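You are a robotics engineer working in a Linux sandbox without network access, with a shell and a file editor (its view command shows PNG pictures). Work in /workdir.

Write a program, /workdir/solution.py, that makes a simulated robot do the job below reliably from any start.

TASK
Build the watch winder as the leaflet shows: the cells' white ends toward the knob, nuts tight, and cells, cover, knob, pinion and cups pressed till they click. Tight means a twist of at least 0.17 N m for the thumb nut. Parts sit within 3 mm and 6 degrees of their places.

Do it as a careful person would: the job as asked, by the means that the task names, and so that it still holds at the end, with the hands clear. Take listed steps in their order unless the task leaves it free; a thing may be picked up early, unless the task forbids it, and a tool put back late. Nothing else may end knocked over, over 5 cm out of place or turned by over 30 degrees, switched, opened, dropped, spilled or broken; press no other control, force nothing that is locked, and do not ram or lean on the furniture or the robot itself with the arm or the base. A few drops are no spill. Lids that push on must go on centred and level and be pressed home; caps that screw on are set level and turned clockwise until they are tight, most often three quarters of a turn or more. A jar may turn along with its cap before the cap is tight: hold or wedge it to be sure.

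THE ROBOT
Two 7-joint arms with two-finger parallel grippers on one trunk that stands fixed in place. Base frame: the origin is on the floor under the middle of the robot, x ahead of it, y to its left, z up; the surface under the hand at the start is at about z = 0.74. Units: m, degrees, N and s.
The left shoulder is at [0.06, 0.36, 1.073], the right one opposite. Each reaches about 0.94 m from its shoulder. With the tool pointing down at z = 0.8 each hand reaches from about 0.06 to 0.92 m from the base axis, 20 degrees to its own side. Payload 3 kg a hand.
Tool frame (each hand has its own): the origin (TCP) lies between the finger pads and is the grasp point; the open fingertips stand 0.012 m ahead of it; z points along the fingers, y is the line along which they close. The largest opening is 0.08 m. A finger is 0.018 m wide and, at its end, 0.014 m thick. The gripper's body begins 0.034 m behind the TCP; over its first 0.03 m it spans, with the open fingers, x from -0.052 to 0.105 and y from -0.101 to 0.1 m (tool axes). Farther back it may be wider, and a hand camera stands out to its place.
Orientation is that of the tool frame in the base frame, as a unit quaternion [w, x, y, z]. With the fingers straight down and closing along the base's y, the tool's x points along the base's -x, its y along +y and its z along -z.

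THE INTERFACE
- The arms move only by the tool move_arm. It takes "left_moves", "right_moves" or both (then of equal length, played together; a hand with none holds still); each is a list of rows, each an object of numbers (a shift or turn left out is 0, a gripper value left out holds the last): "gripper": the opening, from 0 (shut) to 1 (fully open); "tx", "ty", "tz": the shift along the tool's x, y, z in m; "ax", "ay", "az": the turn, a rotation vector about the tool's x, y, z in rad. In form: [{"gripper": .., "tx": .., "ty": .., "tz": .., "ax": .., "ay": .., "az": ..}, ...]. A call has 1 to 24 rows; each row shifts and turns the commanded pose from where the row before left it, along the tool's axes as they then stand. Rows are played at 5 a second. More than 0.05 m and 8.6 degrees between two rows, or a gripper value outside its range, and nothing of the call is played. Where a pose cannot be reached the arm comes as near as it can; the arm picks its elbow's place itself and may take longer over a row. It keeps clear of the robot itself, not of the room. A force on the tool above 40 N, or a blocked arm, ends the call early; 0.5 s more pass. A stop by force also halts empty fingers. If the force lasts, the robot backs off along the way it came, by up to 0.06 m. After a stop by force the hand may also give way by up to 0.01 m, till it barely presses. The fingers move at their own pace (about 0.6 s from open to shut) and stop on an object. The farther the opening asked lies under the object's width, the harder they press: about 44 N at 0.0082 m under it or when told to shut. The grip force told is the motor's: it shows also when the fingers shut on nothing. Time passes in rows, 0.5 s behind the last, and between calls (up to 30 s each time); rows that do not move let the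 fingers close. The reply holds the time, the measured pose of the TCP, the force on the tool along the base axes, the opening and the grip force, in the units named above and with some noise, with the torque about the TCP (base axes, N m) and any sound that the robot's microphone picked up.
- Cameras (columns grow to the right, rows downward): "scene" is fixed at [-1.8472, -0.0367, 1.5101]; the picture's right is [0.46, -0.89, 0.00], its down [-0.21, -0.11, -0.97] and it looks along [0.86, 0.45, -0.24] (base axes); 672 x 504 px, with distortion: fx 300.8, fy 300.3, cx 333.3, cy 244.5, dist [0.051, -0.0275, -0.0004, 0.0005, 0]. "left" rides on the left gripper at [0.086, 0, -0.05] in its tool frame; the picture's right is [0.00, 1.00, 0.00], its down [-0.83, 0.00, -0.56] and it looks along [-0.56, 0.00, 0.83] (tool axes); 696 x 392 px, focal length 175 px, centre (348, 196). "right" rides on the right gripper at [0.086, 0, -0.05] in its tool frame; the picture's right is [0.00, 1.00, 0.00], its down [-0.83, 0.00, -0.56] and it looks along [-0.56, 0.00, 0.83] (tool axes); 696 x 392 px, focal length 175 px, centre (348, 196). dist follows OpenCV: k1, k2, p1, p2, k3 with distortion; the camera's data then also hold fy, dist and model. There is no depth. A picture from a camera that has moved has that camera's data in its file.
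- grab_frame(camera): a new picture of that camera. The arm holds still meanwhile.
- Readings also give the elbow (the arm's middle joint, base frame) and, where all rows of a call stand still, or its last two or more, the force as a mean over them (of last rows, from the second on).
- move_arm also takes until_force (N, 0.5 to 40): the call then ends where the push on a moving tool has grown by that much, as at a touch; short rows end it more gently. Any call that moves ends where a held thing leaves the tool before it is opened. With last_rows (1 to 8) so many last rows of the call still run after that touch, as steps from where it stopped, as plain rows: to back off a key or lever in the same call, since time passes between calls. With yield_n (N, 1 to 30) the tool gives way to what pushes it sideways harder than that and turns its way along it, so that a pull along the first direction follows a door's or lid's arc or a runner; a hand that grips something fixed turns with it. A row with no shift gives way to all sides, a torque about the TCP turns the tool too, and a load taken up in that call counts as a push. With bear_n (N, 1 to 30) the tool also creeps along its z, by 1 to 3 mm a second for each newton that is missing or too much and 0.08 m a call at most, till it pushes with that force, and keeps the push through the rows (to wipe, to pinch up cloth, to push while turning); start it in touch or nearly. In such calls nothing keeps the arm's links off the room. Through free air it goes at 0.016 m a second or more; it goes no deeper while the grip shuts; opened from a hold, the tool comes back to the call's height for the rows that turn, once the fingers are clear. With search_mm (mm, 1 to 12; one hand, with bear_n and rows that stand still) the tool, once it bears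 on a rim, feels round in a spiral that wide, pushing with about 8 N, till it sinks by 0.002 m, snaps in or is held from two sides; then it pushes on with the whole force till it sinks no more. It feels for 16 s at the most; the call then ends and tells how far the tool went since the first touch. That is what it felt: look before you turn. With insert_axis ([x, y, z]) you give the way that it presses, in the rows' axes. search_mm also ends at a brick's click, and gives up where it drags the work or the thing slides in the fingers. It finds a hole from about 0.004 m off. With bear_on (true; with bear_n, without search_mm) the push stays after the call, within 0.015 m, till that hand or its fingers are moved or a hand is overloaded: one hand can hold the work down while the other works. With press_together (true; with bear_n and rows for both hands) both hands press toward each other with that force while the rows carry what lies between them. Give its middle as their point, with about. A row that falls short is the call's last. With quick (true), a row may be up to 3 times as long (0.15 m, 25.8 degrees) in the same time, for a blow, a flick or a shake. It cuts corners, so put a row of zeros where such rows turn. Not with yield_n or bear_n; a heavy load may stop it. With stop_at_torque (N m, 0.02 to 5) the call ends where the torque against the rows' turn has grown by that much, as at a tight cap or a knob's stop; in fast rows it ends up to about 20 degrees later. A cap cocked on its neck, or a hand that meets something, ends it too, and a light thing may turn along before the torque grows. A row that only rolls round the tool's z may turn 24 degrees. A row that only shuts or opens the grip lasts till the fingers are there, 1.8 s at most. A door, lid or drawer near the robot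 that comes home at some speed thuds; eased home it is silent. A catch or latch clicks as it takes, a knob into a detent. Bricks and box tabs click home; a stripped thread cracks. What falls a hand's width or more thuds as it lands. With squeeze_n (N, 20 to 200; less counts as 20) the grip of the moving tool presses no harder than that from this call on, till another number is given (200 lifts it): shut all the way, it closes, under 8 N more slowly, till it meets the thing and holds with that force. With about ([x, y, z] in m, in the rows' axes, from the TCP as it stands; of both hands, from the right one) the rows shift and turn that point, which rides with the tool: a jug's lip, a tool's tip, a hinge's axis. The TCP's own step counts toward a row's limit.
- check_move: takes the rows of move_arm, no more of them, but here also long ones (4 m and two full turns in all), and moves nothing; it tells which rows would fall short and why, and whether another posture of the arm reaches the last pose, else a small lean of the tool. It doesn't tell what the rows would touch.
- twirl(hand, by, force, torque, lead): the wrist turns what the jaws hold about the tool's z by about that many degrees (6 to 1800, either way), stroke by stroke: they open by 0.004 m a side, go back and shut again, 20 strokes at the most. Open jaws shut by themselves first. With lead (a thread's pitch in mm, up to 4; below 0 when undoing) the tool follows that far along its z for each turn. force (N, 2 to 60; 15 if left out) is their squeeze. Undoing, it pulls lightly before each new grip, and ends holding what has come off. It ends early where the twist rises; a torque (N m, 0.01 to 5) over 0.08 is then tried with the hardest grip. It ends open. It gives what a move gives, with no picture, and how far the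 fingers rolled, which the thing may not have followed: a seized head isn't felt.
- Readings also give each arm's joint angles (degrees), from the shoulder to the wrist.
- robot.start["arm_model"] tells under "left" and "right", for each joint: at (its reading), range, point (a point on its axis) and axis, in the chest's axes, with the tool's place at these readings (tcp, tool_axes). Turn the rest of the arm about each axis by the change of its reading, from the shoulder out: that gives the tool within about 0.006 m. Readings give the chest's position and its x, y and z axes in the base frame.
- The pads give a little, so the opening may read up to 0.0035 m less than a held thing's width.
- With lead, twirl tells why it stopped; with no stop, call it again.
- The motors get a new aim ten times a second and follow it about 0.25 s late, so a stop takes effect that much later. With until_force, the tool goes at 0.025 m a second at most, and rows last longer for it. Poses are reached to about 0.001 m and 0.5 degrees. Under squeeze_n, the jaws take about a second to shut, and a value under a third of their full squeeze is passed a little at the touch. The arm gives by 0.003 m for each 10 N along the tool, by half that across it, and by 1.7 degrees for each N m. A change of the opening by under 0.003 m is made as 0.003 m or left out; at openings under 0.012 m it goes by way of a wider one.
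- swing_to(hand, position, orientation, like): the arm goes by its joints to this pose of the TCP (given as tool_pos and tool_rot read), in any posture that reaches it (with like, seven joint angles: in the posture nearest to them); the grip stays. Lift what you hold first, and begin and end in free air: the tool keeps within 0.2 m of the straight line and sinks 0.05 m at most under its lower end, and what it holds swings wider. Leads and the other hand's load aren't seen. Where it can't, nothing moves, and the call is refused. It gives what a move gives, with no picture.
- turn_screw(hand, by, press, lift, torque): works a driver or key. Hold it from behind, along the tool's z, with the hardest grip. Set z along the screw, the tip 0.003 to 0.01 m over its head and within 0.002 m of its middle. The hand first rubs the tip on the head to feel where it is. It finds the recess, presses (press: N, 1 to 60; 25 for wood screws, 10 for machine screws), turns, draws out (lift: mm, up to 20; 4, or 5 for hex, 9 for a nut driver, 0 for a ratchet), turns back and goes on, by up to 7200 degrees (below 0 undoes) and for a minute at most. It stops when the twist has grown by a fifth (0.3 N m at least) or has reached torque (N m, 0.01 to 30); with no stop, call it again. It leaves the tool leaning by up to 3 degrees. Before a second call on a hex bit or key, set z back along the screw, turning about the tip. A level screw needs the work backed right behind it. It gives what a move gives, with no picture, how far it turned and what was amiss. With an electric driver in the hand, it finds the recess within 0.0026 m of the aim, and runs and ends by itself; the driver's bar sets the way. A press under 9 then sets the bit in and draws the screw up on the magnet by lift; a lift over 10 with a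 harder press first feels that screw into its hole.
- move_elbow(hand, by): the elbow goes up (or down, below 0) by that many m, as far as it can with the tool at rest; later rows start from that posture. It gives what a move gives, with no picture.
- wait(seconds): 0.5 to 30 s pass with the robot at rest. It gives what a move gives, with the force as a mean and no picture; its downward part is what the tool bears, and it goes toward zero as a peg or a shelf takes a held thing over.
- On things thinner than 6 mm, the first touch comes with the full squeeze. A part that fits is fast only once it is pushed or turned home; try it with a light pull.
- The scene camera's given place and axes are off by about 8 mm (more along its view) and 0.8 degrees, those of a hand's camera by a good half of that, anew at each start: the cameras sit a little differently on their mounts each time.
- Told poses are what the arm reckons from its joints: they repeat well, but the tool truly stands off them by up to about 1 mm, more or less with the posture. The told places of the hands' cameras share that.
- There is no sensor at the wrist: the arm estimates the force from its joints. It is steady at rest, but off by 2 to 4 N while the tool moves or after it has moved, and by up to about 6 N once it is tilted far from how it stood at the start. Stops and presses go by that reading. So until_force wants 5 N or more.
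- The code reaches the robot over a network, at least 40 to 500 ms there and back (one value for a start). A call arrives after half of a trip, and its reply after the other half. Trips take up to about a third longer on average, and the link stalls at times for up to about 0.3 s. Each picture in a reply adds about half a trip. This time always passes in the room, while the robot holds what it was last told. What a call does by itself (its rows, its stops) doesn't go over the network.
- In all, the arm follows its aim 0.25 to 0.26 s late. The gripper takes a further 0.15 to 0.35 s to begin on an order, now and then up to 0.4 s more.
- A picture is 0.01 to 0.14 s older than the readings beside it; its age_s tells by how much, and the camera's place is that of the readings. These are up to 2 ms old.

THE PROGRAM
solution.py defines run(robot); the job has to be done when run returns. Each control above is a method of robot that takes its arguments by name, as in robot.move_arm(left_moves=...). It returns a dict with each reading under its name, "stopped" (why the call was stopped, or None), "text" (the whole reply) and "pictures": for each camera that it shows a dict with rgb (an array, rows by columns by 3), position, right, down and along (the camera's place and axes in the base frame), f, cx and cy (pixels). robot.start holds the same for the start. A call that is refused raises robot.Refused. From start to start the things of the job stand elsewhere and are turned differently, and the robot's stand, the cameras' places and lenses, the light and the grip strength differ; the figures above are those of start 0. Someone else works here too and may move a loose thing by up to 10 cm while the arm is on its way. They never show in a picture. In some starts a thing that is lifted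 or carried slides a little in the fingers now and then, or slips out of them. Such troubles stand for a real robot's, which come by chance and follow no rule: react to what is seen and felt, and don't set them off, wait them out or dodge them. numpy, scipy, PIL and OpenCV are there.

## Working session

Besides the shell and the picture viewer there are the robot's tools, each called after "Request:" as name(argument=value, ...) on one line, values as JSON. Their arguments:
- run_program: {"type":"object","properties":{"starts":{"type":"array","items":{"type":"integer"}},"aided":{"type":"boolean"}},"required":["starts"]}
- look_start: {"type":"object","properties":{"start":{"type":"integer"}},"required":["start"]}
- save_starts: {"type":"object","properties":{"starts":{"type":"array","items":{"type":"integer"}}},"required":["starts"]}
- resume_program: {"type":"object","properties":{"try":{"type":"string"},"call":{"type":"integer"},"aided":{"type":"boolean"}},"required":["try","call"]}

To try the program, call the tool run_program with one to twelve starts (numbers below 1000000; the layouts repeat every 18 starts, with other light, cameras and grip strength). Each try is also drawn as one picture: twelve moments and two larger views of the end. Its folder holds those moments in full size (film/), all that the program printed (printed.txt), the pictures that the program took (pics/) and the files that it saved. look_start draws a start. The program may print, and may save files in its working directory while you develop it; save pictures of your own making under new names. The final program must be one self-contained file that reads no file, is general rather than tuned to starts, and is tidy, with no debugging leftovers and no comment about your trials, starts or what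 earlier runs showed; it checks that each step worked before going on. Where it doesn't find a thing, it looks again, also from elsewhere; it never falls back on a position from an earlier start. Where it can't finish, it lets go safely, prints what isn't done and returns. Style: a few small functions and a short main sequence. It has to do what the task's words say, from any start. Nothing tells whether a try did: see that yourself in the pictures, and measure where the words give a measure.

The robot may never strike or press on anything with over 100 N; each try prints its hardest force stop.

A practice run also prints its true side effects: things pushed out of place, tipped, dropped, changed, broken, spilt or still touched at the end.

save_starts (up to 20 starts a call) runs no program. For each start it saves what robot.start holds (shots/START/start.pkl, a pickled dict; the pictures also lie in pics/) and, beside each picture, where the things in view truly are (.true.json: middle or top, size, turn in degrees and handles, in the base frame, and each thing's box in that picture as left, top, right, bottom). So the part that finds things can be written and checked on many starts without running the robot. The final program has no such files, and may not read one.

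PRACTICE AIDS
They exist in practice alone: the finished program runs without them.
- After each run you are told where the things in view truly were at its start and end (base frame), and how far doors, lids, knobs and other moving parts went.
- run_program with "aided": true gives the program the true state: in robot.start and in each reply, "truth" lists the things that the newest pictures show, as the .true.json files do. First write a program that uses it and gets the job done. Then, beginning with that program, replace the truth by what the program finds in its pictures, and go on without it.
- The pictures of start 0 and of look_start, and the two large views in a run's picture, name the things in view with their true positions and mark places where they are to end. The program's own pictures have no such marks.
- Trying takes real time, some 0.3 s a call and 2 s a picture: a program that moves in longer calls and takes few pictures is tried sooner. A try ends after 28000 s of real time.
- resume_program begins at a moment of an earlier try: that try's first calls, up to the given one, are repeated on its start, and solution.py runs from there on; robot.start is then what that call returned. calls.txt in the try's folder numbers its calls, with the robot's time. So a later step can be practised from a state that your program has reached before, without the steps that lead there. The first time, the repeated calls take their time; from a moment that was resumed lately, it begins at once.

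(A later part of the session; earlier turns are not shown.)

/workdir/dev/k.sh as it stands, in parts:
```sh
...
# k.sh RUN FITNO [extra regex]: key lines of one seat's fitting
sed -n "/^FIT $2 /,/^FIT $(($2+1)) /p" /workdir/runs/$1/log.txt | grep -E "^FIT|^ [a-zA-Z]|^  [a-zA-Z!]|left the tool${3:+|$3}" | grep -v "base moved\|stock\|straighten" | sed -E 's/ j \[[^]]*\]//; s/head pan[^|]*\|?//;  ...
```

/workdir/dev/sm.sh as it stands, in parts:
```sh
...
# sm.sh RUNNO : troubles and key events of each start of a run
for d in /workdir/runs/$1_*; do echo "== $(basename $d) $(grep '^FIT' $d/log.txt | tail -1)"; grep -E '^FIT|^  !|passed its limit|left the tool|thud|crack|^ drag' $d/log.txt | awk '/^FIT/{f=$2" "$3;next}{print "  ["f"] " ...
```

Request:
run_program(starts=[166,169,172,173,174,175,176,177,178,179,180,181], aided=true)

```text
start 166: the program ran to its end; ended at 2201 s after 1285 calls; force stops 0; side effects: none; picture: runs/042_start166/film.png
truly, at the start (base frame, m): winder base middle [0.724, -0.105, 0.775], turned -163.0 degrees; motor middle [0.7, 0.18, 0.759], turned 71.0 degrees; small gear middle [0.693, 0.017, 0.747], turned -67.0 degrees; large gear middle [0.591, 0.374, 0.756], turned -88.0 degrees; spacer middle [0.783, 0.133, 0.754], turned 71.0 degrees; small gear middle [0.724, 0.347, 0.747], turned -160.0 degrees; large gear middle [0.498, 0.249, 0.756], turned 73.0 degrees; spacer middle [0.837, 0.042, 0.754], turned -107.0 degrees; brass bridge middle [0.54, -0.099, 0.757], turned -97.0 degrees; gold watch middle [0.512, -0.421, 0.758], turned 178.0 degrees; silver watch middle [0.785, -0.345, 0.758], turned 159.0 degrees; cell middle [0.656, 0.229, 0.747], turned -157.0 degrees; cell middle [0.485, 0.144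, 0.747], turned -116.0 degrees; cell cover middle [0.592, 0.228, 0.75], turned -85.0 degrees; red pinion middle [0.615, 0.124, 0.747], turned 62.0 degrees; thumb nut middle [0.872, -0.296, 0.747], turned -128.0 degrees
truly, at the end (base frame, m): winder base middle [0.705, -0.145, 0.775], turned 177.0 degrees; motor middle [0.704, -0.164, 0.767], turned -3.0 degrees; large gear middle [0.756, -0.168, 0.792], turned 155.0 degrees; spacer middle [0.605, -0.159, 0.776], turned 131.0 degrees; large gear middle [0.652, -0.161, 0.792], turned -40.0 degrees; spacer middle [0.802, -0.17, 0.776], turned -125.0 degrees; brass bridge middle [0.704, -0.164, 0.794], turned 177.0 degrees; gold watch middle [0.756, -0.168, 0.83], turned 176.0 degrees; silver watch middle [0.652, -0.162, 0.83], turned 177.0 degrees; cell cover middle [0.707, -0.107, 0.773], turned 177.0 degrees; watch cup middle [0.652, -0.161, 0.813], turned -126.0 degrees; thumb nut middle [0.606, -0.159, 0.803], turned 82.0 degrees; watch cup middle [0.756, -0.168, 0.813], turned -12.0 degrees; speed knob middle [0.621, -0.102, 0.77], turned -20.0 degrees
Attempt 1: the cell slipped out of the fingers.
Attempt 2: the cell slipped out of the fingers.
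Attempt 1: the small gear slipped out of the fingers.
Attempt 1: the gold watch slipped out of the fingers.
The watch winder is built.

start 169: the program ran to its end; ended at 2348 s after 1203 calls; force stops 0; side effects: none; picture: runs/042_start169/film.png
truly, at the start (base frame, m): winder base middle [0.783, 0.021, 0.775], turned -17.0 degrees; motor middle [0.726, 0.281, 0.759], turned -29.0 degrees; small gear middle [0.545, 0.117, 0.747], turned -156.0 degrees; large gear middle [0.552, 0.262, 0.756], turned 46.0 degrees; spacer middle [0.68, 0.276, 0.754], turned 95.0 degrees; small gear middle [0.624, 0.253, 0.747], turned 15.0 degrees; large gear middle [0.703, 0.155, 0.756], turned 44.0 degrees; spacer middle [0.728, 0.221, 0.754], turned -11.0 degrees; brass bridge middle [0.614, -0.073, 0.757], turned -89.0 degrees; gold watch middle [0.711, -0.188, 0.758], turned 140.0 degrees; silver watch middle [0.694, -0.323, 0.758], turned -39.0 degrees; cell middle [0.894, 0.395, 0.747], turned 177.0 degrees; cell middle [0.542, 0.049, 0.747], turned 171.0 degrees; cell cover middle [0.598, 0.397, 0.75], turned -81.0 degrees; red pinion middle [0.527, 0.202, 0.747], turned -78.0 degrees; thumb nut middle [0.565, -0.511, 0.747], turned -157.0 degrees
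truly, at the end (base frame, m): winder base middle [0.72, -0.021, 0.775], turned -68.0 degrees; motor middle [0.738, -0.014, 0.767], turned -68.0 degrees; large gear middle [0.718, 0.034, 0.792], turned 40.0 degrees; spacer middle [0.701, 0.076, 0.776], turned 87.0 degrees; small gear middle [0.731, 0.003, 0.783], turned 4.0 degrees; large gear middle [0.758, -0.062, 0.792], turned 76.0 degrees; spacer middle [0.775, -0.104, 0.776], turned 9.0 degrees; brass bridge middle [0.738, -0.014, 0.794], turned -68.0 degrees; gold watch middle [0.718, 0.035, 0.83], turned -68.0 degrees; silver watch middle [0.757, -0.062, 0.83], turned -67.0 degrees; cell cover middle [0.684, -0.036, 0.773], turned -68.0 degrees; thumb nut middle [0.775, -0.105, 0.803], turned -112.0 degrees; watch cup middle [0.718, 0.034, 0.813], turned 17.0 degrees; thumb nut middle [0.701, 0.077, 0.803], turned 172.0 degrees; watch cup middle [0.758, -0.062, 0.813], turned -38.0 degrees; speed knob middle [0.717, -0.115, 0.77], turned 57.0 degrees
Attempt 1: the motor slipped out of the fingers.
Attempt 1: the pinion slipped out of the fingers.
Attempt 1: the silver watch slipped out of the fingers.
The watch winder is built.

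start 172: the program ran to its end; ended at 1597 s after 966 calls; force stops 1, the hardest at 57 N; side effects: none; picture: runs/042_start172/film.png
truly, at the start (base frame, m): winder base middle [0.525, -0.13, 0.775], turned -90.0 degrees; motor middle [0.44, 0.158, 0.759], turned -88.0 degrees; small gear middle [0.679, 0.022, 0.747], turned 136.0 degrees; small gear middle [0.436, 0.236, 0.747], turned 153.0 degrees; large gear middle [0.563, 0.089, 0.756], turned 127.0 degrees; spacer middle [0.687, -0.106, 0.754], turned 174.0 degrees; brass bridge middle [0.357, -0.199, 0.757], turned -102.0 degrees; gold watch middle [0.544, -0.446, 0.758], turned 170.0 degrees; silver watch middle [0.548, -0.311, 0.758], turned -26.0 degrees; cell middle [0.519, 0.236, 0.747], turned -172.0 degrees; cell middle [0.486, 0.074, 0.747], turned 102.0 degrees; cell cover middle [0.632, 0.282, 0.75], turned 18.0 degrees; red pinion middle [0.413, 0.003, 0.747], turned -63.0 degrees; thumb nut middle [0.433, -0.099, 0.747], turned 167.0 degrees; watch cup middle [0.664, -0.381, 0.754], turned 113.0 degrees; thumb nut middle [0.461, -0.345, 0.747], turned -149.0 degrees
truly, at the end (base frame, m): winder base middle [0.523, -0.129, 0.775], turned -91.0 degrees; motor middle [0.542, -0.129, 0.767], turned -91.0 degrees; small gear middle [0.543, -0.111, 0.783], turned 73.0 degrees; large gear middle [0.543, -0.077, 0.792], turned -163.0 degrees; spacer middle [0.544, -0.031, 0.776], turned 137.0 degrees; small gear middle [0.543, -0.147, 0.783], turned 115.0 degrees; large gear middle [0.542, -0.181, 0.792], turned 112.0 degrees; spacer middle [0.541, -0.227, 0.776], turned -128.0 degrees; brass bridge middle [0.543, -0.13, 0.794], turned -91.0 degrees; gold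 watch middle [0.544, -0.078, 0.83], turned -91.0 degrees; silver watch middle [0.542, -0.182, 0.83], turned -91.0 degrees; cell cover middle [0.485, -0.128, 0.773], turned -91.0 degrees; red pinion middle [0.542, -0.129, 0.782], turned -65.0 degrees; thumb nut middle [0.541, -0.227, 0.803], turned -148.0 degrees; watch cup middle [0.542, -0.181, 0.813], turned 157.0 degrees; thumb nut middle [0.544, -0.031, 0.803], turned -123.0 degrees
Attempt 1: the motor slipped out of the fingers.
The watch winder is built.

start 173: the program ran to its end; ended at 1478 s after 896 calls; force stops 0; side effects: none; picture: runs/042_start173/film.png
truly, at the start (base frame, m): winder base middle [0.632, -0.061, 0.775], turned -83.0 degrees; motor middle [0.694, 0.097, 0.759], turned -108.0 degrees; small gear middle [0.505, 0.017, 0.747], turned -132.0 degrees; large gear middle [0.372, 0.189, 0.756], turned 99.0 degrees; spacer middle [0.511, 0.337, 0.754], turned -23.0 degrees; small gear middle [0.533, 0.179, 0.747], turned 24.0 degrees; large gear middle [0.469, 0.281, 0.756], turned 98.0 degrees; spacer middle [0.399, 0.262, 0.754], turned 174.0 degrees; brass bridge middle [0.416, -0.102, 0.757], turned -68.0 degrees; gold watch middle [0.523, -0.372, 0.758], turned -49.0 degrees; silver watch middle [0.632, -0.337, 0.758], turned -143.0 degrees; cell middle [0.685, 0.159, 0.747], turned -4.0 degrees; cell middle [0.531, -0.121, 0.747], turned 73.0 degrees; cell cover middle [0.635, 0.34, 0.75], turned 65.0 degrees; red pinion middle [0.583, 0.166, 0.747], turned 126.0 degrees; thumb nut middle [0.377, -0.544, 0.747], turned -171.0 degrees
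truly, at the end (base frame, m): winder base middle [0.63, -0.061, 0.775], turned -83.0 degrees; motor middle [0.65, -0.058, 0.767], turned -82.0 degrees; large gear middle [0.644, -0.007, 0.792], turned 96.0 degrees; spacer middle [0.638, 0.039, 0.776], turned -62.0 degrees; small gear middle [0.648, -0.04, 0.783], turned 1.0 degrees; large gear middle [0.657, -0.11, 0.792], turned 72.0 degrees; spacer middle [0.663, -0.156, 0.776], turned 167.0 degrees; brass bridge middle [0.65, -0.058, 0.794], turned -83.0 degrees; gold watch middle [0.643, -0.008, 0.83], turned -83.0 degrees; silver watch middle [0.657, -0.11, 0.83], turned -82.0 degrees; cell cover middle [0.593, -0.066, 0.773], turned 97.0 degrees; thumb nut middle [0.663, -0.155, 0.803], turned -106.0 degrees; watch cup middle [0.644, -0.007, 0.813], turned -34.0 degrees; thumb nut middle [0.638, 0.039, 0.803], turned 152.0 degrees; watch cup middle [0.657, -0.11, 0.813], turned -77.0 degrees; speed knob middle [0.604, -0.151, 0.77], turned 171.0 degrees
Attempt 1: the cup slipped out of the fingers.
The watch winder is built.

start 174: the program ran to its end; ended at 2250 s after 1294 calls; force stops 0; side effects: none; picture: runs/042_start174/film.png
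truly, at the start (base frame, m): winder base middle [0.664, -0.072, 0.775], turned 95.0 degrees; motor middle [0.827, -0.029, 0.759], turned 68.0 degrees; small gear middle [0.552, 0.035, 0.747], turned -84.0 degrees; large gear middle [0.852, 0.224, 0.756], turned -151.0 degrees; spacer middle [0.6, 0.352, 0.754], turned 82.0 degrees; small gear middle [0.72, 0.261, 0.747], turned -26.0 degrees; large gear middle [0.796, 0.406, 0.756], turned -58.0 degrees; spacer middle [0.64, 0.44, 0.754], turned -98.0 degrees; brass bridge middle [0.495, -0.095, 0.757], turned -89.0 degrees; gold watch middle [0.489, -0.255, 0.758], turned -92.0 degrees; silver watch middle [0.692, -0.318, 0.758], turned -135.0 degrees; cell middle [0.642, 0.157, 0.747], turned 91.0 degrees; cell middle [0.705, 0.207, 0.747], turned 175.0 degrees; cell cover middle [0.579, 0.287, 0.75], turned -25.0 degrees; red pinion middle [0.49, 0.093, 0.747], turned 21.0 degrees; thumb nut middle [0.792, -0.416, 0.747], turned 140.0 degrees
truly, at the end (base frame, m): winder base middle [0.663, -0.072, 0.775], turned 95.0 degrees; motor middle [0.643, -0.074, 0.767], turned -85.0 degrees; large gear middle [0.648, -0.126, 0.792], turned -147.0 degrees; spacer middle [0.635, 0.024, 0.776], turned 49.0 degrees; large gear middle [0.639, -0.022, 0.792], turned -98.0 degrees; spacer middle [0.652, -0.172, 0.776], turned -129.0 degrees; brass bridge middle [0.644, -0.074, 0.794], turned -85.0 degrees; gold watch middle [0.649, -0.126, 0.83], turned 95.0 degrees; silver watch middle [0.639, -0.023, 0.83], turned 94.0 degrees; cell cover middle [0.701, -0.069, 0.773], turned -85.0 degrees; thumb nut middle [0.652, -0.171, 0.803], turned 174.0 degrees; watch cup middle [0.639, -0.022, 0.813], turned 33.0 degrees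; thumb nut middle [0.635, 0.024, 0.803], turned 163.0 degrees; watch cup middle [0.648, -0.126, 0.813], turned -129.0 degrees; speed knob middle [0.694, 0.017, 0.77], turned 2.0 degrees
Attempt 1: the cover slipped out of the fingers.
Attempt 1: the motor slipped out of the fingers.
Attempt 2: the motor slipped out of the fingers.
Attempt 1: the spacer slipped out of the fingers.
The watch winder is built.

start 175: the program ran to its end; ended at 1992 s after 1079 calls; force stops 1, the hardest at 40 N; side effects: none; picture: runs/042_start175/film.png
truly, at the start (base frame, m): winder base middle [0.761, 0.02, 0.775], turned -33.0 degrees; motor middle [0.822, -0.131, 0.759], turned 77.0 degrees; small gear middle [0.737, 0.351, 0.747], turned -116.0 degrees; large gear middle [0.765, 0.25, 0.756], turned -41.0 degrees; spacer middle [0.807, 0.173, 0.754], turned 85.0 degrees; small gear middle [0.67, 0.432, 0.747], turned 112.0 degrees; large gear middle [0.885, 0.385, 0.756], turned -111.0 degrees; spacer middle [0.856, 0.224, 0.754], turned 45.0 degrees; brass bridge middle [0.585, -0.019, 0.757], turned -88.0 degrees; gold watch middle [0.786, -0.282, 0.758], turned 130.0 degrees; silver watch middle [0.892, -0.198, 0.758], turned 99.0 degrees; cell middle [0.549, 0.329, 0.747], turned -70.0 degrees; cell middle [0.677, 0.233, 0.747], turned -121.0 degrees; cell cover middle [0.789, 0.496, 0.75], turned 27.0 degrees; red pinion middle [0.529, 0.211, 0.747], turned 158.0 degrees; thumb nut middle [0.615, -0.157, 0.747], turned -73.0 degrees
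truly, at the end (base frame, m): winder base middle [0.712, 0.019, 0.775], turned -63.0 degrees; motor middle [0.73, 0.028, 0.767], turned 117.0 degrees; small gear middle [0.722, 0.044, 0.783], turned -130.0 degrees; large gear middle [0.754, -0.018, 0.792], turned -45.0 degrees; spacer middle [0.775, -0.059, 0.776], turned -46.0 degrees; small gear middle [0.738, 0.012, 0.783], turned 94.0 degrees; large gear middle [0.707, 0.075, 0.792], turned -136.0 degrees; spacer middle [0.686, 0.116, 0.776], turned 72.0 degrees; brass bridge middle [0.731, 0.028, 0.794], turned -63.0 degrees; gold watch middle [0.707, 0.074, 0.83], turned -63.0 degrees; silver watch middle [0.753, -0.018, 0.83], turned -63.0 degrees; cell cover middle [0.678, 0.002, 0.773], turned -63.0 degrees; red pinion middle [0.73, 0.028, 0.782], turned 158.0 degrees; thumb nut middle [0.774, -0.059, 0.803], turned -35.0 degrees; watch cup middle [0.707, 0.075, 0.813], turned 118.0 degrees; thumb nut middle [0.686, 0.115, 0.803], turned 21.0 degrees
Attempt 1: the spacer slipped out of the fingers.
The watch winder is built.

start 176: the program ran to its end; ended at 2245 s after 1144 calls; force stops 0; side effects: none; picture: runs/042_start176/film.png
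truly, at the start (base frame, m): winder base middle [0.71, 0.005, 0.775], turned -88.0 degrees; motor middle [0.607, 0.374, 0.759], turned 110.0 degrees; small gear middle [0.666, 0.502, 0.747], turned 20.0 degrees; large gear middle [0.83, 0.179, 0.756], turned 76.0 degrees; spacer middle [0.748, 0.285, 0.754], turned 83.0 degrees; small gear middle [0.814, 0.123, 0.747], turned -162.0 degrees; large gear middle [0.881, 0.052, 0.756], turned 146.0 degrees; spacer middle [0.578, 0.479, 0.754], turned 63.0 degrees; brass bridge middle [0.577, 0.044, 0.757], turned -101.0 degrees; gold watch middle [0.883, -0.165, 0.758], turned 174.0 degrees; silver watch middle [0.783, -0.214, 0.758], turned -50.0 degrees; cell middle [0.894, 0.306, 0.747], turned -121.0 degrees; cell middle [0.543, 0.354, 0.747], turned 17.0 degrees; cell cover middle [0.706, 0.374, 0.75], turned 158.0 degrees; red pinion middle [0.82, 0.31, 0.747], turned 71.0 degrees; thumb nut middle [0.734, -0.319, 0.747], turned 5.0 degrees
truly, at the end (base frame, m): winder base middle [0.709, 0.006, 0.775], turned -87.0 degrees; motor middle [0.729, 0.007, 0.767], turned 93.0 degrees; small gear middle [0.73, -0.011, 0.783], turned -37.0 degrees; large gear middle [0.726, 0.058, 0.792], turned 94.0 degrees; spacer middle [0.734, -0.091, 0.776], turned 83.0 degrees; small gear middle [0.728, 0.024, 0.783], turned -158.0 degrees; large gear middle [0.731, -0.045, 0.792], turned -3.0 degrees; spacer middle [0.724, 0.104, 0.776], turned 15.0 degrees; brass bridge middle [0.729, 0.006, 0.794], turned -87.0 degrees; gold watch middle [0.727, 0.058, 0.83], turned -87.0 degrees; silver watch middle [0.73, -0.045, 0.83], turned -87.0 degrees; cell cover middle [0.671, 0.004, 0.773], turned 93.0 degrees; red pinion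 middle [0.729, 0.007, 0.782], turned 24.0 degrees; thumb nut middle [0.724, 0.105, 0.803], turned 25.0 degrees; watch cup middle [0.726, 0.058, 0.813], turned 3.0 degrees; thumb nut middle [0.733, -0.091, 0.803], turned -79.0 degrees
Attempt 1: the fingers did not close on the motor.
Attempt 1: the bridge slipped out of the fingers.
The watch winder is built.

start 177: the program ran to its end; ended at 1296 s after 827 calls; force stops 0; side effects: none; picture: runs/042_start177/film.png
truly, at the start (base frame, m): winder base middle [0.617, 0.059, 0.775], turned -5.0 degrees; motor middle [0.611, 0.173, 0.759], turned 124.0 degrees; small gear middle [0.487, 0.289, 0.747], turned 20.0 degrees; large gear middle [0.737, 0.334, 0.756], turned 151.0 degrees; spacer middle [0.727, 0.167, 0.754], turned -23.0 degrees; small gear middle [0.661, 0.244, 0.747], turned 99.0 degrees; large gear middle [0.661, 0.472, 0.756], turned 25.0 degrees; brass bridge middle [0.397, 0.001, 0.757], turned -86.0 degrees; gold watch middle [0.629, -0.102, 0.758], turned -119.0 degrees; silver watch middle [0.692, -0.402, 0.758], turned 46.0 degrees; cell middle [0.686, 0.186, 0.747], turned 75.0 degrees; cell middle [0.552, 0.217, 0.747], turned -28.0 degrees; cell cover middle [0.512, 0.404, 0.75], turned 38.0 degrees; red pinion middle [0.49, 0.188, 0.747], turned 64.0 degrees; thumb nut middle [0.452, -0.26, 0.747], turned 93.0 degrees; watch cup middle [0.594, -0.476, 0.754], turned 88.0 degrees
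truly, at the end (base frame, m): winder base middle [0.616, 0.055, 0.775], turned -7.0 degrees; motor middle [0.618, 0.075, 0.767], turned 173.0 degrees; small gear middle [0.601, 0.077, 0.783], turned 71.0 degrees; large gear middle [0.567, 0.081, 0.792], turned -171.0 degrees; spacer middle [0.716, 0.063, 0.776], turned 100.0 degrees; small gear middle [0.636, 0.073, 0.783], turned 151.0 degrees; large gear middle [0.67, 0.069, 0.792], turned 48.0 degrees; spacer middle [0.521, 0.086, 0.776], turned -113.0 degrees; brass bridge middle [0.618, 0.075, 0.794], turned -7.0 degrees; gold watch middle [0.568, 0.081, 0.83], turned -7.0 degrees; silver watch middle [0.67, 0.068, 0.83], turned -8.0 degrees; cell cover middle [0.612, 0.017, 0.773], turned -7.0 degrees; red pinion middle [0.618, 0.075, 0.782], turned 119.0 degrees; thumb nut middle [0.716, 0.064, 0.803], turned 173.0 degrees; watch cup middle [0.67, 0.069, 0.813], turned 50.0 degrees; thumb nut middle [0.521, 0.087, 0.803], turned -162.0 degrees
The watch winder is built.

start 178: the program ran to its end; ended at 1283 s after 884 calls; force stops 0; side effects: none; picture: runs/042_start178/film.png
truly, at the start (base frame, m): winder base middle [0.51, -0.115, 0.775], turned 92.0 degrees; motor middle [0.608, 0.137, 0.759], turned -22.0 degrees; large gear middle [0.631, 0.353, 0.756], turned -141.0 degrees; spacer middle [0.493, 0.48, 0.754], turned 82.0 degrees; large gear middle [0.625, 0.239, 0.756], turned 171.0 degrees; brass bridge middle [0.374, -0.053, 0.757], turned -74.0 degrees; gold watch middle [0.586, -0.299, 0.758], turned 24.0 degrees; silver watch middle [0.636, -0.096, 0.758], turned -66.0 degrees; cell middle [0.474, 0.386, 0.747], turned -32.0 degrees; cell middle [0.462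, 0.166, 0.747], turned 34.0 degrees; cell cover middle [0.506, 0.286, 0.75], turned -97.0 degrees; watch cup middle [0.44, -0.439, 0.754], turned 83.0 degrees; thumb nut middle [0.53, -0.418, 0.747], turned 136.0 degrees; speed knob middle [0.686, -0.361, 0.748], turned -25.0 degrees; cell rest middle [0.39, 0.195, 0.746], turned -90.0 degrees; bridge rest middle [0.374, -0.053, 0.747], turned -74.0 degrees
truly, at the end (base frame, m): winder base middle [0.503, -0.129, 0.775], turned 81.0 degrees; motor middle [0.484, -0.126, 0.767], turned -99.0 degrees; small gear middle [0.481, -0.143, 0.783], turned -101.0 degrees; large gear middle [0.492, -0.074, 0.792], turned 163.0 degrees; spacer middle [0.499, -0.029, 0.776], turned 9.0 degrees; small gear middle [0.487, -0.108, 0.783], turned 16.0 degrees; large gear middle [0.475, -0.177, 0.792], turned 131.0 degrees; spacer middle [0.468, -0.223, 0.776], turned 55.0 degrees; brass bridge middle [0.484, -0.126, 0.794], turned -99.0 degrees; gold watch middle [0.476, -0.177, 0.83], turned 81.0 degrees; silver watch middle [0.492, -0.074, 0.83], turned 80.0 degrees; cell cover middle [0.541, -0.135, 0.773], turned -99.0 degrees; red pinion middle [0.484, -0.126, 0.782], turned 5.0 degrees; thumb nut middle [0.468, -0.222, 0.803], turned -12.0 degrees; watch cup middle [0.492, -0.074, 0.813], turned 134.0 degrees; thumb nut middle [0.499, -0.029, 0.803], turned 155.0 degrees
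The watch winder is built.

start 179: the program ran to its end; ended at 1520 s after 977 calls; force stops 0; side effects: none; picture: runs/042_start179/film.png
truly, at the start (base frame, m): winder base middle [0.787, -0.193, 0.775], turned -80.0 degrees; motor middle [0.924, 0.169, 0.759], turned -122.0 degrees; small gear middle [0.622, -0.095, 0.747], turned -120.0 degrees; large gear middle [0.835, 0.107, 0.756], turned 41.0 degrees; spacer middle [0.669, 0.201, 0.754], turned -39.0 degrees; small gear middle [0.701, 0.107, 0.747], turned 66.0 degrees; large gear middle [0.577, 0.261, 0.756], turned -73.0 degrees; spacer middle [0.619, 0.184, 0.754], turned 25.0 degrees; brass bridge middle [0.53, -0.113, 0.757], turned -90.0 degrees; gold watch middle [0.553, -0.524, 0.758], turned -42.0 degrees; silver watch middle [0.785, -0.545, 0.758], turned -177.0 degrees; cell middle [0.528, 0.206, 0.747], turned 7.0 degrees; cell middle [0.708, -0.003, 0.747], turned -11.0 degrees; cell cover middle [0.744, 0.303, 0.75], turned 46.0 degrees; red pinion middle [0.493, 0.281, 0.747], turned -10.0 degrees; thumb nut middle [0.583, -0.31, 0.747], turned 170.0 degrees
truly, at the end (base frame, m): winder base middle [0.787, -0.194, 0.775], turned -80.0 degrees; motor middle [0.807, -0.19, 0.767], turned -80.0 degrees; large gear middle [0.816, -0.241, 0.792], turned 102.0 degrees; spacer middle [0.789, -0.094, 0.776], turned -32.0 degrees; large gear middle [0.797, -0.139, 0.792], turned -62.0 degrees; spacer middle [0.825, -0.286, 0.776], turned 35.0 degrees; brass bridge middle [0.806, -0.19, 0.794], turned -80.0 degrees; gold watch middle [0.797, -0.138, 0.83], turned -79.0 degrees; silver watch middle [0.816, -0.242, 0.83], turned -79.0 degrees; cell cover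 middle [0.75, -0.2, 0.773], turned 100.0 degrees; thumb nut middle [0.825, -0.286, 0.803], turned -149.0 degrees; watch cup middle [0.816, -0.241, 0.813], turned -5.0 degrees; thumb nut middle [0.789, -0.094, 0.803], turned -145.0 degrees; watch cup middle [0.797, -0.139, 0.813], turned 78.0 degrees; speed knob middle [0.765, -0.285, 0.77], turned -134.0 degrees; cooling coil middle [0.58, 0.78, 0.782], turned -90.0 degrees
The watch winder is built.

start 180: the program ran to its end; ended at 1928 s after 1073 calls; force stops 0; side effects: none; picture: runs/042_start180/film.png
truly, at the start (base frame, m): winder base middle [0.734, -0.092, 0.775], turned -3.0 degrees; motor middle [0.567, 0.404, 0.759], turned -148.0 degrees; small gear middle [0.799, 0.18, 0.747], turned 75.0 degrees; large gear middle [0.615, 0.145, 0.756], turned 5.0 degrees; spacer middle [0.665, 0.271, 0.754], turned 48.0 degrees; small gear middle [0.485, 0.216, 0.747], turned 93.0 degrees; large gear middle [0.861, 0.376, 0.756], turned -44.0 degrees; spacer middle [0.596, 0.209, 0.754], turned -27.0 degrees; brass bridge middle [0.523, -0.037, 0.757], turned -89.0 degrees; gold watch middle [0.724, -0.333, 0.758], turned -140.0 degrees; silver watch middle [0.789, -0.22, 0.758], turned -177.0 degrees; cell middle [0.785, 0.374, 0.747], turned -129.0 degrees; cell middle [0.735, 0.134, 0.747], turned -7.0 degrees; cell cover middle [0.494, 0.376, 0.75], turned 111.0 degrees; red pinion middle [0.725, 0.202, 0.747], turned -119.0 degrees; thumb nut middle [0.831, -0.283, 0.747], turned -54.0 degrees
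truly, at the end (base frame, m): winder base middle [0.686, -0.111, 0.775], turned -3.0 degrees; motor middle [0.686, -0.091, 0.767], turned 177.0 degrees; large gear middle [0.738, -0.094, 0.792], turned -87.0 degrees; spacer middle [0.589, -0.085, 0.776], turned 102.0 degrees; small gear middle [0.705, -0.092, 0.783], turned 151.0 degrees; large gear middle [0.635, -0.088, 0.792], turned 32.0 degrees; spacer middle [0.784, -0.097, 0.776], turned -120.0 degrees; brass bridge middle [0.686, -0.091, 0.794], turned 177.0 degrees; gold watch middle [0.635, -0.089, 0.83], turned -4.0 degrees; silver watch middle [0.738, -0.094, 0.83], turned -4.0 degrees; cell cover middle [0.684, -0.149, 0.773], turned -3.0 degrees; red pinion middle [0.686, -0.091, 0.782], turned -62.0 degrees; thumb nut middle [0.589, -0.086, 0.803], turned -121.0 degrees; watch cup middle [0.738, -0.094, 0.813], turned 119.0 degrees; thumb nut middle [0.785, -0.096, 0.803], turned -94.0 degrees; watch cup middle [0.635, -0.088, 0.813], turned 31.0 degrees
Attempt 1: the fingers did not close on the knob.
The watch winder is built.

start 181: the program ran to its end; ended at 1962 s after 1101 calls; force stops 0; side effects: none; picture: runs/042_start181/film.png
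truly, at the start (base frame, m): winder base middle [0.656, -0.024, 0.775], turned -98.0 degrees; motor middle [0.596, 0.284, 0.759], turned -85.0 degrees; small gear middle [0.616, 0.157, 0.747], turned 136.0 degrees; large gear middle [0.81, 0.112, 0.756], turned 15.0 degrees; spacer middle [0.477, 0.098, 0.754], turned 154.0 degrees; small gear middle [0.576, 0.416, 0.747], turned 31.0 degrees; large gear middle [0.512, 0.41, 0.756], turned 129.0 degrees; spacer middle [0.755, 0.121, 0.754], turned -95.0 degrees; brass bridge middle [0.535, -0.03, 0.757], turned -90.0 degrees; gold watch middle [0.807, -0.05, 0.758], turned 118.0 degrees; silver watch middle [0.792, -0.252, 0.758], turned -68.0 degrees; cell middle [0.679, 0.382, 0.747], turned 10.0 degrees; cell middle [0.54, 0.327, 0.747], turned -11.0 degrees; cell cover middle [0.706, 0.22, 0.75], turned -73.0 degrees; red pinion middle [0.649, 0.278, 0.747], turned 163.0 degrees; thumb nut middle [0.831, -0.122, 0.747], turned -52.0 degrees
truly, at the end (base frame, m): winder base middle [0.655, -0.024, 0.775], turned -98.0 degrees; motor middle [0.675, -0.027, 0.767], turned -97.0 degrees; small gear middle [0.678, -0.009, 0.783], turned 102.0 degrees; large gear middle [0.682, 0.025, 0.792], turned 9.0 degrees; spacer middle [0.662, -0.124, 0.776], turned 147.0 degrees; small gear middle [0.673, -0.045, 0.783], turned -27.0 degrees; large gear middle [0.668, -0.079, 0.792], turned 82.0 degrees; spacer middle [0.689, 0.07, 0.776], turned -105.0 degrees; brass bridge middle [0.675, -0.027, 0.794], turned -98.0 degrees; gold watch middle [0.683, 0.025, 0.83], turned -98.0 degrees; silver watch middle [0.668, -0.079, 0.83], turned -97.0 degrees; cell cover middle [0.618, -0.019, 0.773], turned -98.0 degrees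; red pinion middle [0.675, -0.027, 0.782], turned 126.0 degrees; thumb nut middle [0.688, 0.07, 0.803], turned 8.0 degrees; watch cup middle [0.682, 0.025, 0.813], turned -139.0 degrees; thumb nut middle [0.662, -0.124, 0.803], turned -133.0 degrees
Attempt 1: the knob slipped out of the fingers.
Attempt 2: the knob slipped out of the fingers.
The watch winder is built.
```

```bash
cd /workdir; for r in 176 180; do grep -B7 -A1 "did not close" runs/042_start$r/log.txt | sed -E 's/ j \[[^]]*\]//; s/head pan[^|]*\|?//' | cut -c1-190 | head -10; grep -A60 "did not close" runs/042_start$r/log.txt | grep -E "^ approach|INSPECT" | head -2; done; grep -B2 -A2 -E "passed its limit" runs/042_start172/log.txt | sed -E 's/ j \[[^]]*\]//; s/head pan[^|]*\|?//' | cut -c1-260; grep "SEATED thumb" runs/042_start166/log.txt
```

```text
    #218 422.9 l 1 [579.8 297.  769.9] yaw -0.1 lean 0.1 F [1, 0, 3] w 34.7 g 0.0 
    #219 424.0 l 1 [578.8 297.6 769.7] yaw -0.1 lean 0.1 F [-1, 0, 1] w 34.7 g 0.0 
    #220 425.1 l 1 [578.9 297.5 769.8] yaw 0.3 lean 0.5 F [-1, 2, 1] w 34.7 g 0.1 
    #221 426.3 l 1 [579.8 297.2 771.1] yaw -0.1 lean 0.1 F [-1, 2, 4] w 34.7 g 0.0 
    #222 428.4 l 1{'squeeze_n': 20} [579.6 296.6 771.1] yaw -0.1 lean 0.4 F [0, 2, 3] w 0.0 g 0.0 
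    #223 430.0 l 1{'squeeze_n': 200} [579.6 296.6 771.1] yaw -0.1 lean 0.4 F [0, 2, 3] w 5.9 g 0.0 
    #224 431.7 l 4 [579.7 297.  801.3] yaw 0.0 lean 0.4 F [0, 0, 0] w 5.9 g 0.0 
  !fit: the fingers did not close on the motor
    #225 433.3 l 3 [579.  296.3 889.3] yaw 0.0 lean 0.3 F [0, 0, 1] w 5.9 g 0.0 
    #186 333.9 r 1 [ 882.2 -342.3  760.8] yaw 150.2 lean 20.0 F [0, 0, -1] w 34.3 g 0.1 
    #187 334.9 r 1 [ 883.1 -342.7  760.1] yaw 150.2 lean 20.0 F [0, 0, -1] w 34.3 g 0.1 
    #188 335.8 r 1 [ 881.8 -343.   760.1] yaw 149.9 lean 20.0 F [-1, 0, -1] w 34.3 g 0.0 
    #189 336.8 r 1 [ 883.2 -342.8  760.3] yaw 149.8 lean 20.0 F [-1, 1, -2] w 34.3 g 0.0 
    #190 338.7 r 1{'squeeze_n': 20} [ 883.3 -342.8  760.5] yaw 149.8 lean 20.0 F [-1, 1, -1] w 0.0 g 1.6 
    #191 340.1 r 1{'squeeze_n': 200} [ 883.3 -342.8  760.5] yaw 149.8 lean 20.0 F [-1, 1, -2] w 6.0 g 0.0 
    #192 341.6 r 4 [ 882.7 -342.7  789.8] yaw 149.8 lean 20.0 F [0, -1, 0] w 6.0 g 0.0 
  !relocate: the fingers did not close on the knob
  !fit: the fingers did not close on the knob
    #193 343.2 r 3 [ 882.9 -343.2  891.1] yaw 149.8 lean 20.0 F [1, 1, -1] w 6.0 g 0.1 
  press() h 5.0 off [0.1 0.2] click False
    #152 267.1 r 1{'squeeze_n': 200} [ 486.9 -101.2  783.7] yaw 90.5 lean 0.1 F [0, 1, -2] w 13.0 g 17.9 
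    #153 269.7 r 11{'until_force': 24} [ 486.9 -101.1  776.9] yaw 90.4 lean 0.3 F [-1, 3, -3] w 13.0 g 18.3 heard: snap | stops so far: 1, the hardest at 57 N | stopped in row 10 (right hand): the force on the tool passed its limit at 57 N (the readings are fr
  press(24,) h -1.8 off [0.  0.1] click True
    #154 271.0 r 1{'squeeze_n': 200} [ 486.9 -101.1  776.9] yaw 90.4 lean 0.3 F [-2, 2, -2] w 20.0 g 0.0 stops so far: 1, the hardest at 57 N
  SEATED thumb nut click False agree 0.82 [-0.1 -0.   0.  -0.2 -0.1 -0. ] true [0.  0.1 0. ] h 13 dyaw 0 tilt 0
  SEATED thumb nut click False agree 0.84 [-0.4 -0.1  0.2 -0.4  0.3  0. ] true [0.6 0.4 0. ] h 13 dyaw 0 tilt 0
```

```bash
cd /workdir; for d in runs/03[3-9]_* runs/04*; do awk -v d=$(basename $d) '/^FIT/{f=$3} /passed its limit/{match($0,/limit at [0-9]+/); n=substr($0,RSTART+9,RLENGTH-9); match($0,/[0-9]+\{[^}]*\}/); print n, d, f, substr($0,RSTART,RLENGTH), ($0~/snap/?"snap":"")}' $d/log.txt 2>/dev/null; done | sort -rn | head -24
```

```text
116 034_start10 cover  
66 036_start119 pinion 16{'until_force': 6} 
57 042_start172 cell 11{'until_force': 24} snap
51 034_start15 cover  
40 042_start175 small 6{'bear_n': 8, 'search_mm': 3} 
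40 041_start171 knob 10{'until_force': 26} snap
40 040_start150 knob 10{'until_force': 26} snap
40 039_start149 cell 11{'until_force': 24} snap
40 037_start135 silver 1{'squeeze_n': 200} 
40 037_start128 knob 10{'until_force': 26} snap
40 036_start117 small 9{'until_force': 6} 
40 035_start104 knob 10{'until_force': 26} snap
40 034_start9 cover 16{'until_force': 8} 
40 034_start4 bridge 17{'until_force': 8} 
40 034_start10 cover 16{'until_force': 8} 
40 034_start0 cover  
```

```bash
cd /workdir; for r in "034_start10 116" "036_start119 66"; do set -- $r; grep -B5 -A2 -E "passed its limit at $2" runs/$1/log.txt | sed -E 's/ j \[[^]]*\]//; s/head pan[^|]*\|?//; s/\(the readings.*//' | cut -c1-230; echo; done
```

```text
 approach cover#4 left [723.4 185.8 741.5   1.3  -0.3 113.4] lean 34 strain [0.67 0.54 0.   0.21 0.  ]
    #534 1304.8 l 1 [667.7 198.9 889.1] yaw 40.1 lean 0.2 F [2, 0, 0] w 79.9 g 0.0 stops so far: 1, the hardest at 40 N
    #535 1307.3 l 7 [690.5 170.9 890.6] yaw 23.0 lean 34.0 F [0, 1, 1] w 29.7 g 0.1 stops so far: 1, the hardest at 40 N
    #536 look left
    #537 1309.5 l 2 [690.4 172.3 890.5] yaw 27.7 lean 33.5 F [0, 0, 0] w 29.7 g 0.0 stops so far: 1, the hardest at 40 N
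    #538 1311.0 l 2 [691.  172.7 846.1] yaw 27.6 lean 33.5 F [1, 1, 4] w 29.7 g 0.1 stops so far: 2, the hardest at 116 N | stopped in row 2 (left hand): the force on the tool passed its limit at 116 N 
  !approach: the left arm did not get where it was sent
  straighten left

  hold agree 0.86 [ 0.  -0.3  0.6] [-0.4 -0.2  0.7] true [ 0.5  0.9 -2.5] h 21 dyaw -147 tilt 101
 set_down pinion [630.  187.8 753.5 -87.    0.  180. ]
    #351 696.0 l 1 [630.7 178.4 808.4] yaw -31.9 lean 35.1 F [-1, 0, 0] w 13.8 g 35.2 
    #352 700.4 l 17 [629.6 170.8 818.2] yaw -89.7 lean 52.2 F [0, 0, -2] w 13.8 g 34.5 
    #353 look left
    #354 705.1 l 16{'until_force': 6} [630.8 168.6 761.7] yaw -90.4 lean 50.8 F [1, 1, -1] w 13.8 g 34.6 stops so far: 1, the hardest at 66 N | stopped in row 16 (left hand): the force on the tool passed its limit at 66 N 
    #355 707.0 l 1{'squeeze_n': 200} [630.7 168.6 761.8] yaw -90.4 lean 50.9 F [1, 0, -1] w 20.8 g 0.0 stops so far: 1, the hardest at 66 N
    #356 708.7 l 4 [630.6 168.  792.5] yaw -90.4 lean 50.9 F [1, 0, -4] w 20.8 g 0.1 stops so far: 1, the hardest at 66 N
```

```bash
cd /workdir; grep -H -E "until_force.*lean (49|5[0-9])\." runs/03[5-9]_*/log.txt runs/04*/log.txt | sed -E 's/runs.//; s/.log.txt: */ /; s/ j \[[^]]*\]//; s/head pan[^|]*\|?//; s/stops so far[^|]*\|?//; s/\(the readings.*//; s/stopped in row//; s/\((left|right) hand\)//; s/.until_force.: //' | awk '{match($0,/\[[^]]*\]/); split(substr($0,RSTART+1,RLENGTH-2),a," "); if (a[3]<790) print}' | cut -c1-140 | head -50
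```

```text
035_start101 #827 1525.1 l 13{6} [ 465.3 -236.2  758.2] yaw -150.1 lean 51.8 F [-1, -2, 2] w 22.2 g 30.8  13 : TOUCH
035_start101 #870 1618.8 l 13{6} [ 479.8 -235.8  756.9] yaw -149.8 lean 51.9 F [-1, -4, 2] w 22.6 g 31.0 
035_start104 #215 348.3 r 13{6} [ 644.6 -295.7  755.6] yaw 90.0 lean 51.9 F [3, 1, -1] w 23.2 g 26.9 
035_start104 #243 402.5 r 13{6} [ 644.6 -311.3  759.4] yaw 89.9 lean 52.0 F [3, 0, 1] w 22.8 g 27.2 
035_start107 #219 453.9 l 12{8} [923.8 169.  773.5] yaw 178.5 lean 52.2 F [-2, 0, 1] w 39.4 g 0.0 
035_start107 #230 472.8 l 13{6} [720.1  19.5 772. ] yaw 180.0 lean 52.3 F [-1, -1, 3] w 19.7 g 26.7 
036_start119 #304 596.5 r 13{8} [621.   97.4 757.7] yaw 129.5 lean 52.2 F [-2, -1, 2] w 26.8 g 0.1 
036_start119 #354 705.1 l 16{6} [630.8 168.6 761.7] yaw -90.4 lean 50.8 F [1, 1, -1] w 13.8 g 34.6   16 : the force on the tool passed its l
036_start119 #388 779.1 r 14{6} [629.2 141.3 755.5] yaw 150.2 lean 51.8 F [-3, 0, 1] w 13.8 g 35.1 
036_start119 #747 1558.7 r 13{6} [ 524.3 -294.9  756. ] yaw 90.2 lean 51.9 F [-4, -1, 3] w 17.7 g 34.8 
036_start119 #872 1808.2 r 18{6} [ 548.4 -260.6  763.3] yaw 149.7 lean 51.7 F [-2, 0, 2] w 45.2 g 35.1 
036_start119 #933 1941.2 r 12{8} [ 552.2 -262.8  764. ] yaw 146.9 lean 51.9 F [-2, -1, 1] w 59.0 g 0.1 
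036_start121 #445 764.5 l 13{6} [674.3 289.2 762.1] yaw -120.0 lean 52.0 F [2, 2, 3] w 23.6 g 37.2 
036_start122 #409 648.8 l 12{6} [689.6 304.1 757.5] yaw 60.3 lean 52.1 F [2, 0, 3] w 17.7 g 30.9 
036_start122 #832 1466.9 l 13{6} [689.9 319.8 760.2] yaw 60.3 lean 51.9 F [2, 0, 1] w 45.2 g 31.0 
037_start124 #399 703.2 l 18{6} [556.1  35.9 759.6] yaw 29.9 lean 51.9 F [1, 1, 2] w 23.4 g 32.4  18 : TOUCH
037_start124 #538 972.1 l 12{6} [494.1 140.4 755.7] yaw -90.2 lean 51.8 F [-3, 0, 2] w 13.6 g 32.6 
037_start124 #963 1793.9 l 16{6} [509.3  51.1 760.1] yaw 30.1 lean 52.4 F [-1, 2, 1] w 45.1 g 33.1 
037_start125 #1006 1890.7 l 19{6} [735.4 -24.6 775.9] yaw 180.0 lean 52.1 F [2, 1, 1] w 14.5 g 45.3 the left forearm leant on something, up 
037_start125 #1089 2051.5 l 13{6} [675.2 -24.4 759.1] yaw -179.9 lean 51.8 F [1, 1, 3] w 14.5 g 45.2  
037_start126 #1047 1699.4 r 16{6} [ 644.  -355.1  757.2] yaw 120.1 lean 51.8 F [-2, 2, 3] w 22.3 g 43.8 
037_start127 #915 1797.9 l 15{6} [630.4 200.1 764.3] yaw -89.9 lean 52.4 F [-4, 1, 1] w 45.6 g 43.0 
037_start128 #413 702.6 r 20{6} [ 780.4 -113.6  762.1] yaw 180.0 lean 52.0 F [2, 1, 2] w 23.7 g 33.4 
037_start128 #1033 1770.2 l 13{6} [554.8 245.5 762. ] yaw 60.1 lean 52.1 F [2, 0, 1] w 14.7 g 33.2 
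037_start129 #503 1001.1 r 13{6} [464.3 -39.9 762.3] yaw -30.4 lean 51.9 F [0, 2, 0] w 23.8 g 26.1 
037_start129 #814 1602.1 l 20{6} [538.2 -85.6 762.1] yaw -120.0 lean 52.0 F [-2, -2, 2] w 45.5 g 25.5 
037_start131 #746 1529.7 l 16{6} [780.  110.2 757.2] yaw -120.0 lean 52.4 F [2, 0, 1] w 17.5 g 39.6  
037_start131 #1693 3512.8 r 13{6} [ 810.  -279.3  770. ] yaw 120.0 lean 52.0 F [4, 1, -1] w 51.5 g 40.0    13 : TOUCH
037_start131 #1756 3660.8 r 15{6} [ 779.7 -278.8  758.9] yaw 120.0 lean 51.7 F [5, 1, -3] w 50.7 g 39.3  
037_start132 #504 920.1 l 17{6} [780.6 186.2 756.1] yaw -150.1 lean 51.8 F [0, -1, 0] w 13.8 g 37.0 
037_start133 #358 728.0 l 13{6} [780.2 378.  762.8] yaw -90.1 lean 51.7 F [-1, 1, 0] w 28.0 g 42.0 
037_start133 #750 1469.1 l 15{6} [719.2 215.7 758.4] yaw -120.0 lean 51.6 F [0, 1, 1] w 14.7 g 42.1 
037_start134 #747 1389.1 l 17{6} [676.   66.1 760.7] yaw -149.8 lean 51.4 F [0, 0, 3] w 15.1 g 26.5  17 : TOUCH
037_start134 #1115 2096.5 r 20{6} [ 420.  -280.7  756.4] yaw 120.1 lean 51.8 F [0, 0, 2] w 22.4 g 27.7 
037_start134 #1151 2168.8 r 20{6} [ 419.3 -295.7  756.5] yaw 120.1 lean 51.9 F [-1, -1, 4] w 22.7 g 27.1  20 : TOUCH
037_start135 #1194 2547.3 l 21{6} [450.  -68.7 772.6] yaw -120.0 lean 51.9 F [0, -3, 7] w 51.1 g 41.8  21 : TOUCH
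037_start135 #1227 2638.1 l 22{6} [465.6 -85.  760.4] yaw 180.0 lean 52.2 F [2, -3, 4] w 50.6 g 42.2  22 : TOUCH
039_start148 #348 589.3 l 13{8} [641.4  74.1 756.3] yaw 51.1 lean 52.5 F [-2, -1, 0] w 30.7 g 0.0 
039_start148 #464 780.1 l 13{6} [809.4 258.5 786.7] yaw -120.0 lean 52.1 F [0, 1, 2] w 28.1 g 27.2 
039_start150 #974 1728.7 r 12{8} [ 851.9 -159.1  757.5] yaw 150.1 lean 51.8 F [-2, -2, 0] w 33.8 g 0.0 
039_start150 #1057 1890.5 r 13{6} [ 629.  -309.8  757.3] yaw -60.1 lean 52.0 F [-2, 2, 1] w 22.6 g 29.4 
039_start153 #312 570.9 r 13{6} [508.8 125.1 757.2] yaw 150.1 lean 52.0 F [0, 0, -1] w 24.1 g 29.0 
039_start154 #497 739.0 r 13{6} [464.7 169.8 758.5] yaw 120.0 lean 52.2 F [-3, 1, 1] w 15.0 g 29.3 
039_start154 #1042 1680.9 r 13{6} [ 630.2 -324.8  764.1] yaw -59.9 lean 51.9 F [-2, -2, 1] w 50.8 g 28.8 
039_start158 #625 922.7 l 13{6} [644.3 379.8 756.5] yaw -90.0 lean 51.8 F [-1, -1, -3] w 14.7 g 39.4 
040_start106 #588 1010.5 r 13{6} [479.8  95.  758.8] yaw 120.0 lean 52.0 F [-4, 3, 1] w 15.2 g 17.8 
040_start106 #657 1132.8 l 13{6} [464.8 349.7 762.2] yaw -89.7 lean 51.9 F [1, 1, 0] w 15.0 g 18.5 
040_start139 #530 837.1 l 13{6} [ 553.8 -204.6  758.3] yaw 180.0 lean 52.0 F [2, 0, 1] w 15.0 g 17.0 
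040_start154 #530 805.0 r 13{6} [389.4 246.3 757.5] yaw -179.9 lean 52.0 F [-3, 2, 5] w 15.0 g 18.8 
041_start162 #683 1192.1 l 20{6} [688.9  65.3 759. ] yaw 179.7 lean 52.0 F [0, 0, 2] w 15.1 g 17.9 the left forearm leant on something, up t
```

```bash
cd /workdir; grep -H -E "leant|struck|bump|touched|rammed" runs/03[3-9]_*/log.txt runs/04*/log.txt | sed -E 's/runs.//; s/.log.txt: */ /; s/head pan[^|]*\|?//; s/stops so far[^|]*\|?//; s/\(the readings.*//' | cut -c1-260; echo; cat runs/03[5-9]_*/log.txt runs/04*/log.txt | grep -E '^    #' | sed -E 's/.* g [0-9.]+ ?//' | tr '|' '\n' | sed -E 's/-?[0-9]+(\.[0-9]+)?/N/g; s/left|right/S/g; s/^ +//; s/ +$//' | grep -v look | cut -c1-150 | sort | uniq -c | sort -rn | head -50
```

```text
036_start114 #469 772.7 l 13{'until_force': 8} [865.3  10.9 764.1] yaw 165.0 lean 42.5 j [13, 85, 21, 42, -58, 17, -138] F [0, 1, 2] w 21.6 g 0.1 the left forearm leant on something, up to 16 N
036_start114 #470 773.5 l 1 [865.4  12.6 762.6] yaw 164.9 lean 42.1 j [12, 85, 21, 42, -58, 18, -138] F [0, 0, 2] w 21.6 g 0.2 the left forearm leant on something, up to 22 N
036_start114 #471 774.3 l 1 [865.9  12.6 763. ] yaw 165.0 lean 42.2 j [13, 85, 21, 41, -58, 18, -138] F [-1, 0, 1] w 21.6 g 0.0 the left forearm leant on something, up to 27 N
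036_start114 #472 775.3 l 1 [864.7   9.7 759.9] yaw 165.1 lean 41.5 j [13, 86, 22, 41, -57, 19, -139] F [0, 0, 1] w 21.6 g 0.0 the left forearm leant on something, up to 21 N |  stopped in row 1 (left hand): the arm was blocked; the commanded pose is now the m
037_start125 #1006 1890.7 l 19{'until_force': 6} [735.4 -24.6 775.9] yaw 180.0 lean 52.1 j [70, 77, -44, 88, 36, -6, -149] F [2, 1, 1] w 14.5 g 45.3 the left forearm leant on something, up to 12 N |   stopped in row 17 (left hand): the arm was blocked (forearm
037_start131 #278 598.7 r 12{'until_force': 8} [860.9 -86.5 784.8] yaw -175.5 lean 47.5 j [6, 72, 17, 60, -91, 16, -97] F [1, 0, -2] w 60.8 g 0.1 the right forearm leant on something, up to 22 N |   stopped in row 9 (right hand): the arm was blocked (forearm o
037_start131 #279 600.3 r 3 [860.1 -86.4 889.1] yaw -175.5 lean 47.4 j [3, 58, 20, 71, -83, 19, -104] F [1, -1, -3] w 60.8 g 0.0 the right forearm leant on something, up to 13 N |  
041_start162 #683 1192.1 l 20{'until_force': 6} [688.9  65.3 759. ] yaw 179.7 lean 52.0 j [64, 66, -35, 108, 26, -25, -150] F [0, 0, 2] w 15.1 g 17.9 the left forearm leant on something, up to 15 N |  stopped in row 20 (left hand): the arm was blocked; the com
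041_start162 #684 1194.2 l 1{'squeeze_n': 200} [689.1  65.  759.2] yaw 179.7 lean 52.1 j [64, 66, -34, 108, 26, -25, -150] F [0, 0, 2] w 22.1 g 0.1 the left forearm leant on something, up to 11 N | 
041_start162 #685 1195.8 l 4 [689.3  66.2 788. ] yaw 179.7 lean 52.0 j [65, 62, -36, 111, 25, -24, -150] F [-1, 1, 0] w 22.1 g 0.0 the left forearm leant on something, up to 14 N | 

  55082 
  18575 head pan, tilt: [N, N]
   6856 stops so far: N, the hardest at N N
   3436 stops so far: N
   2709 stopped in row N (S hand): TOUCH
    639 heard: snap
    401 the S tool went since the first touch: [N, N, N]
    392 stopped in row N (S hand): it sank and bears again, or is held from two sides; the commanded pose is now the measured one
    339 strokes: N
    339 fingers rolled: N
    332 stopped: the twist at the wrist rose to the torque asked for
     84 stopped in row N (S hand): the held thing S the tool; the commanded pose is now the measured one
     10 the S forearm leant on something, up to N N
     10 stopped in row N (S hand): the force on the tool passed its limit at N N (the readings are from after the stop); the commanded pose is now the measure
     10 heard: thud
      2 stopped in row N (S hand): the arm was blocked; the commanded pose is now the measured one
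      2 stopped in row N (S hand): the arm was blocked (forearm on something outside); the commanded pose is now the measured one
      1 heard: thud, thud, thud
      1 heard: thud, thud
```

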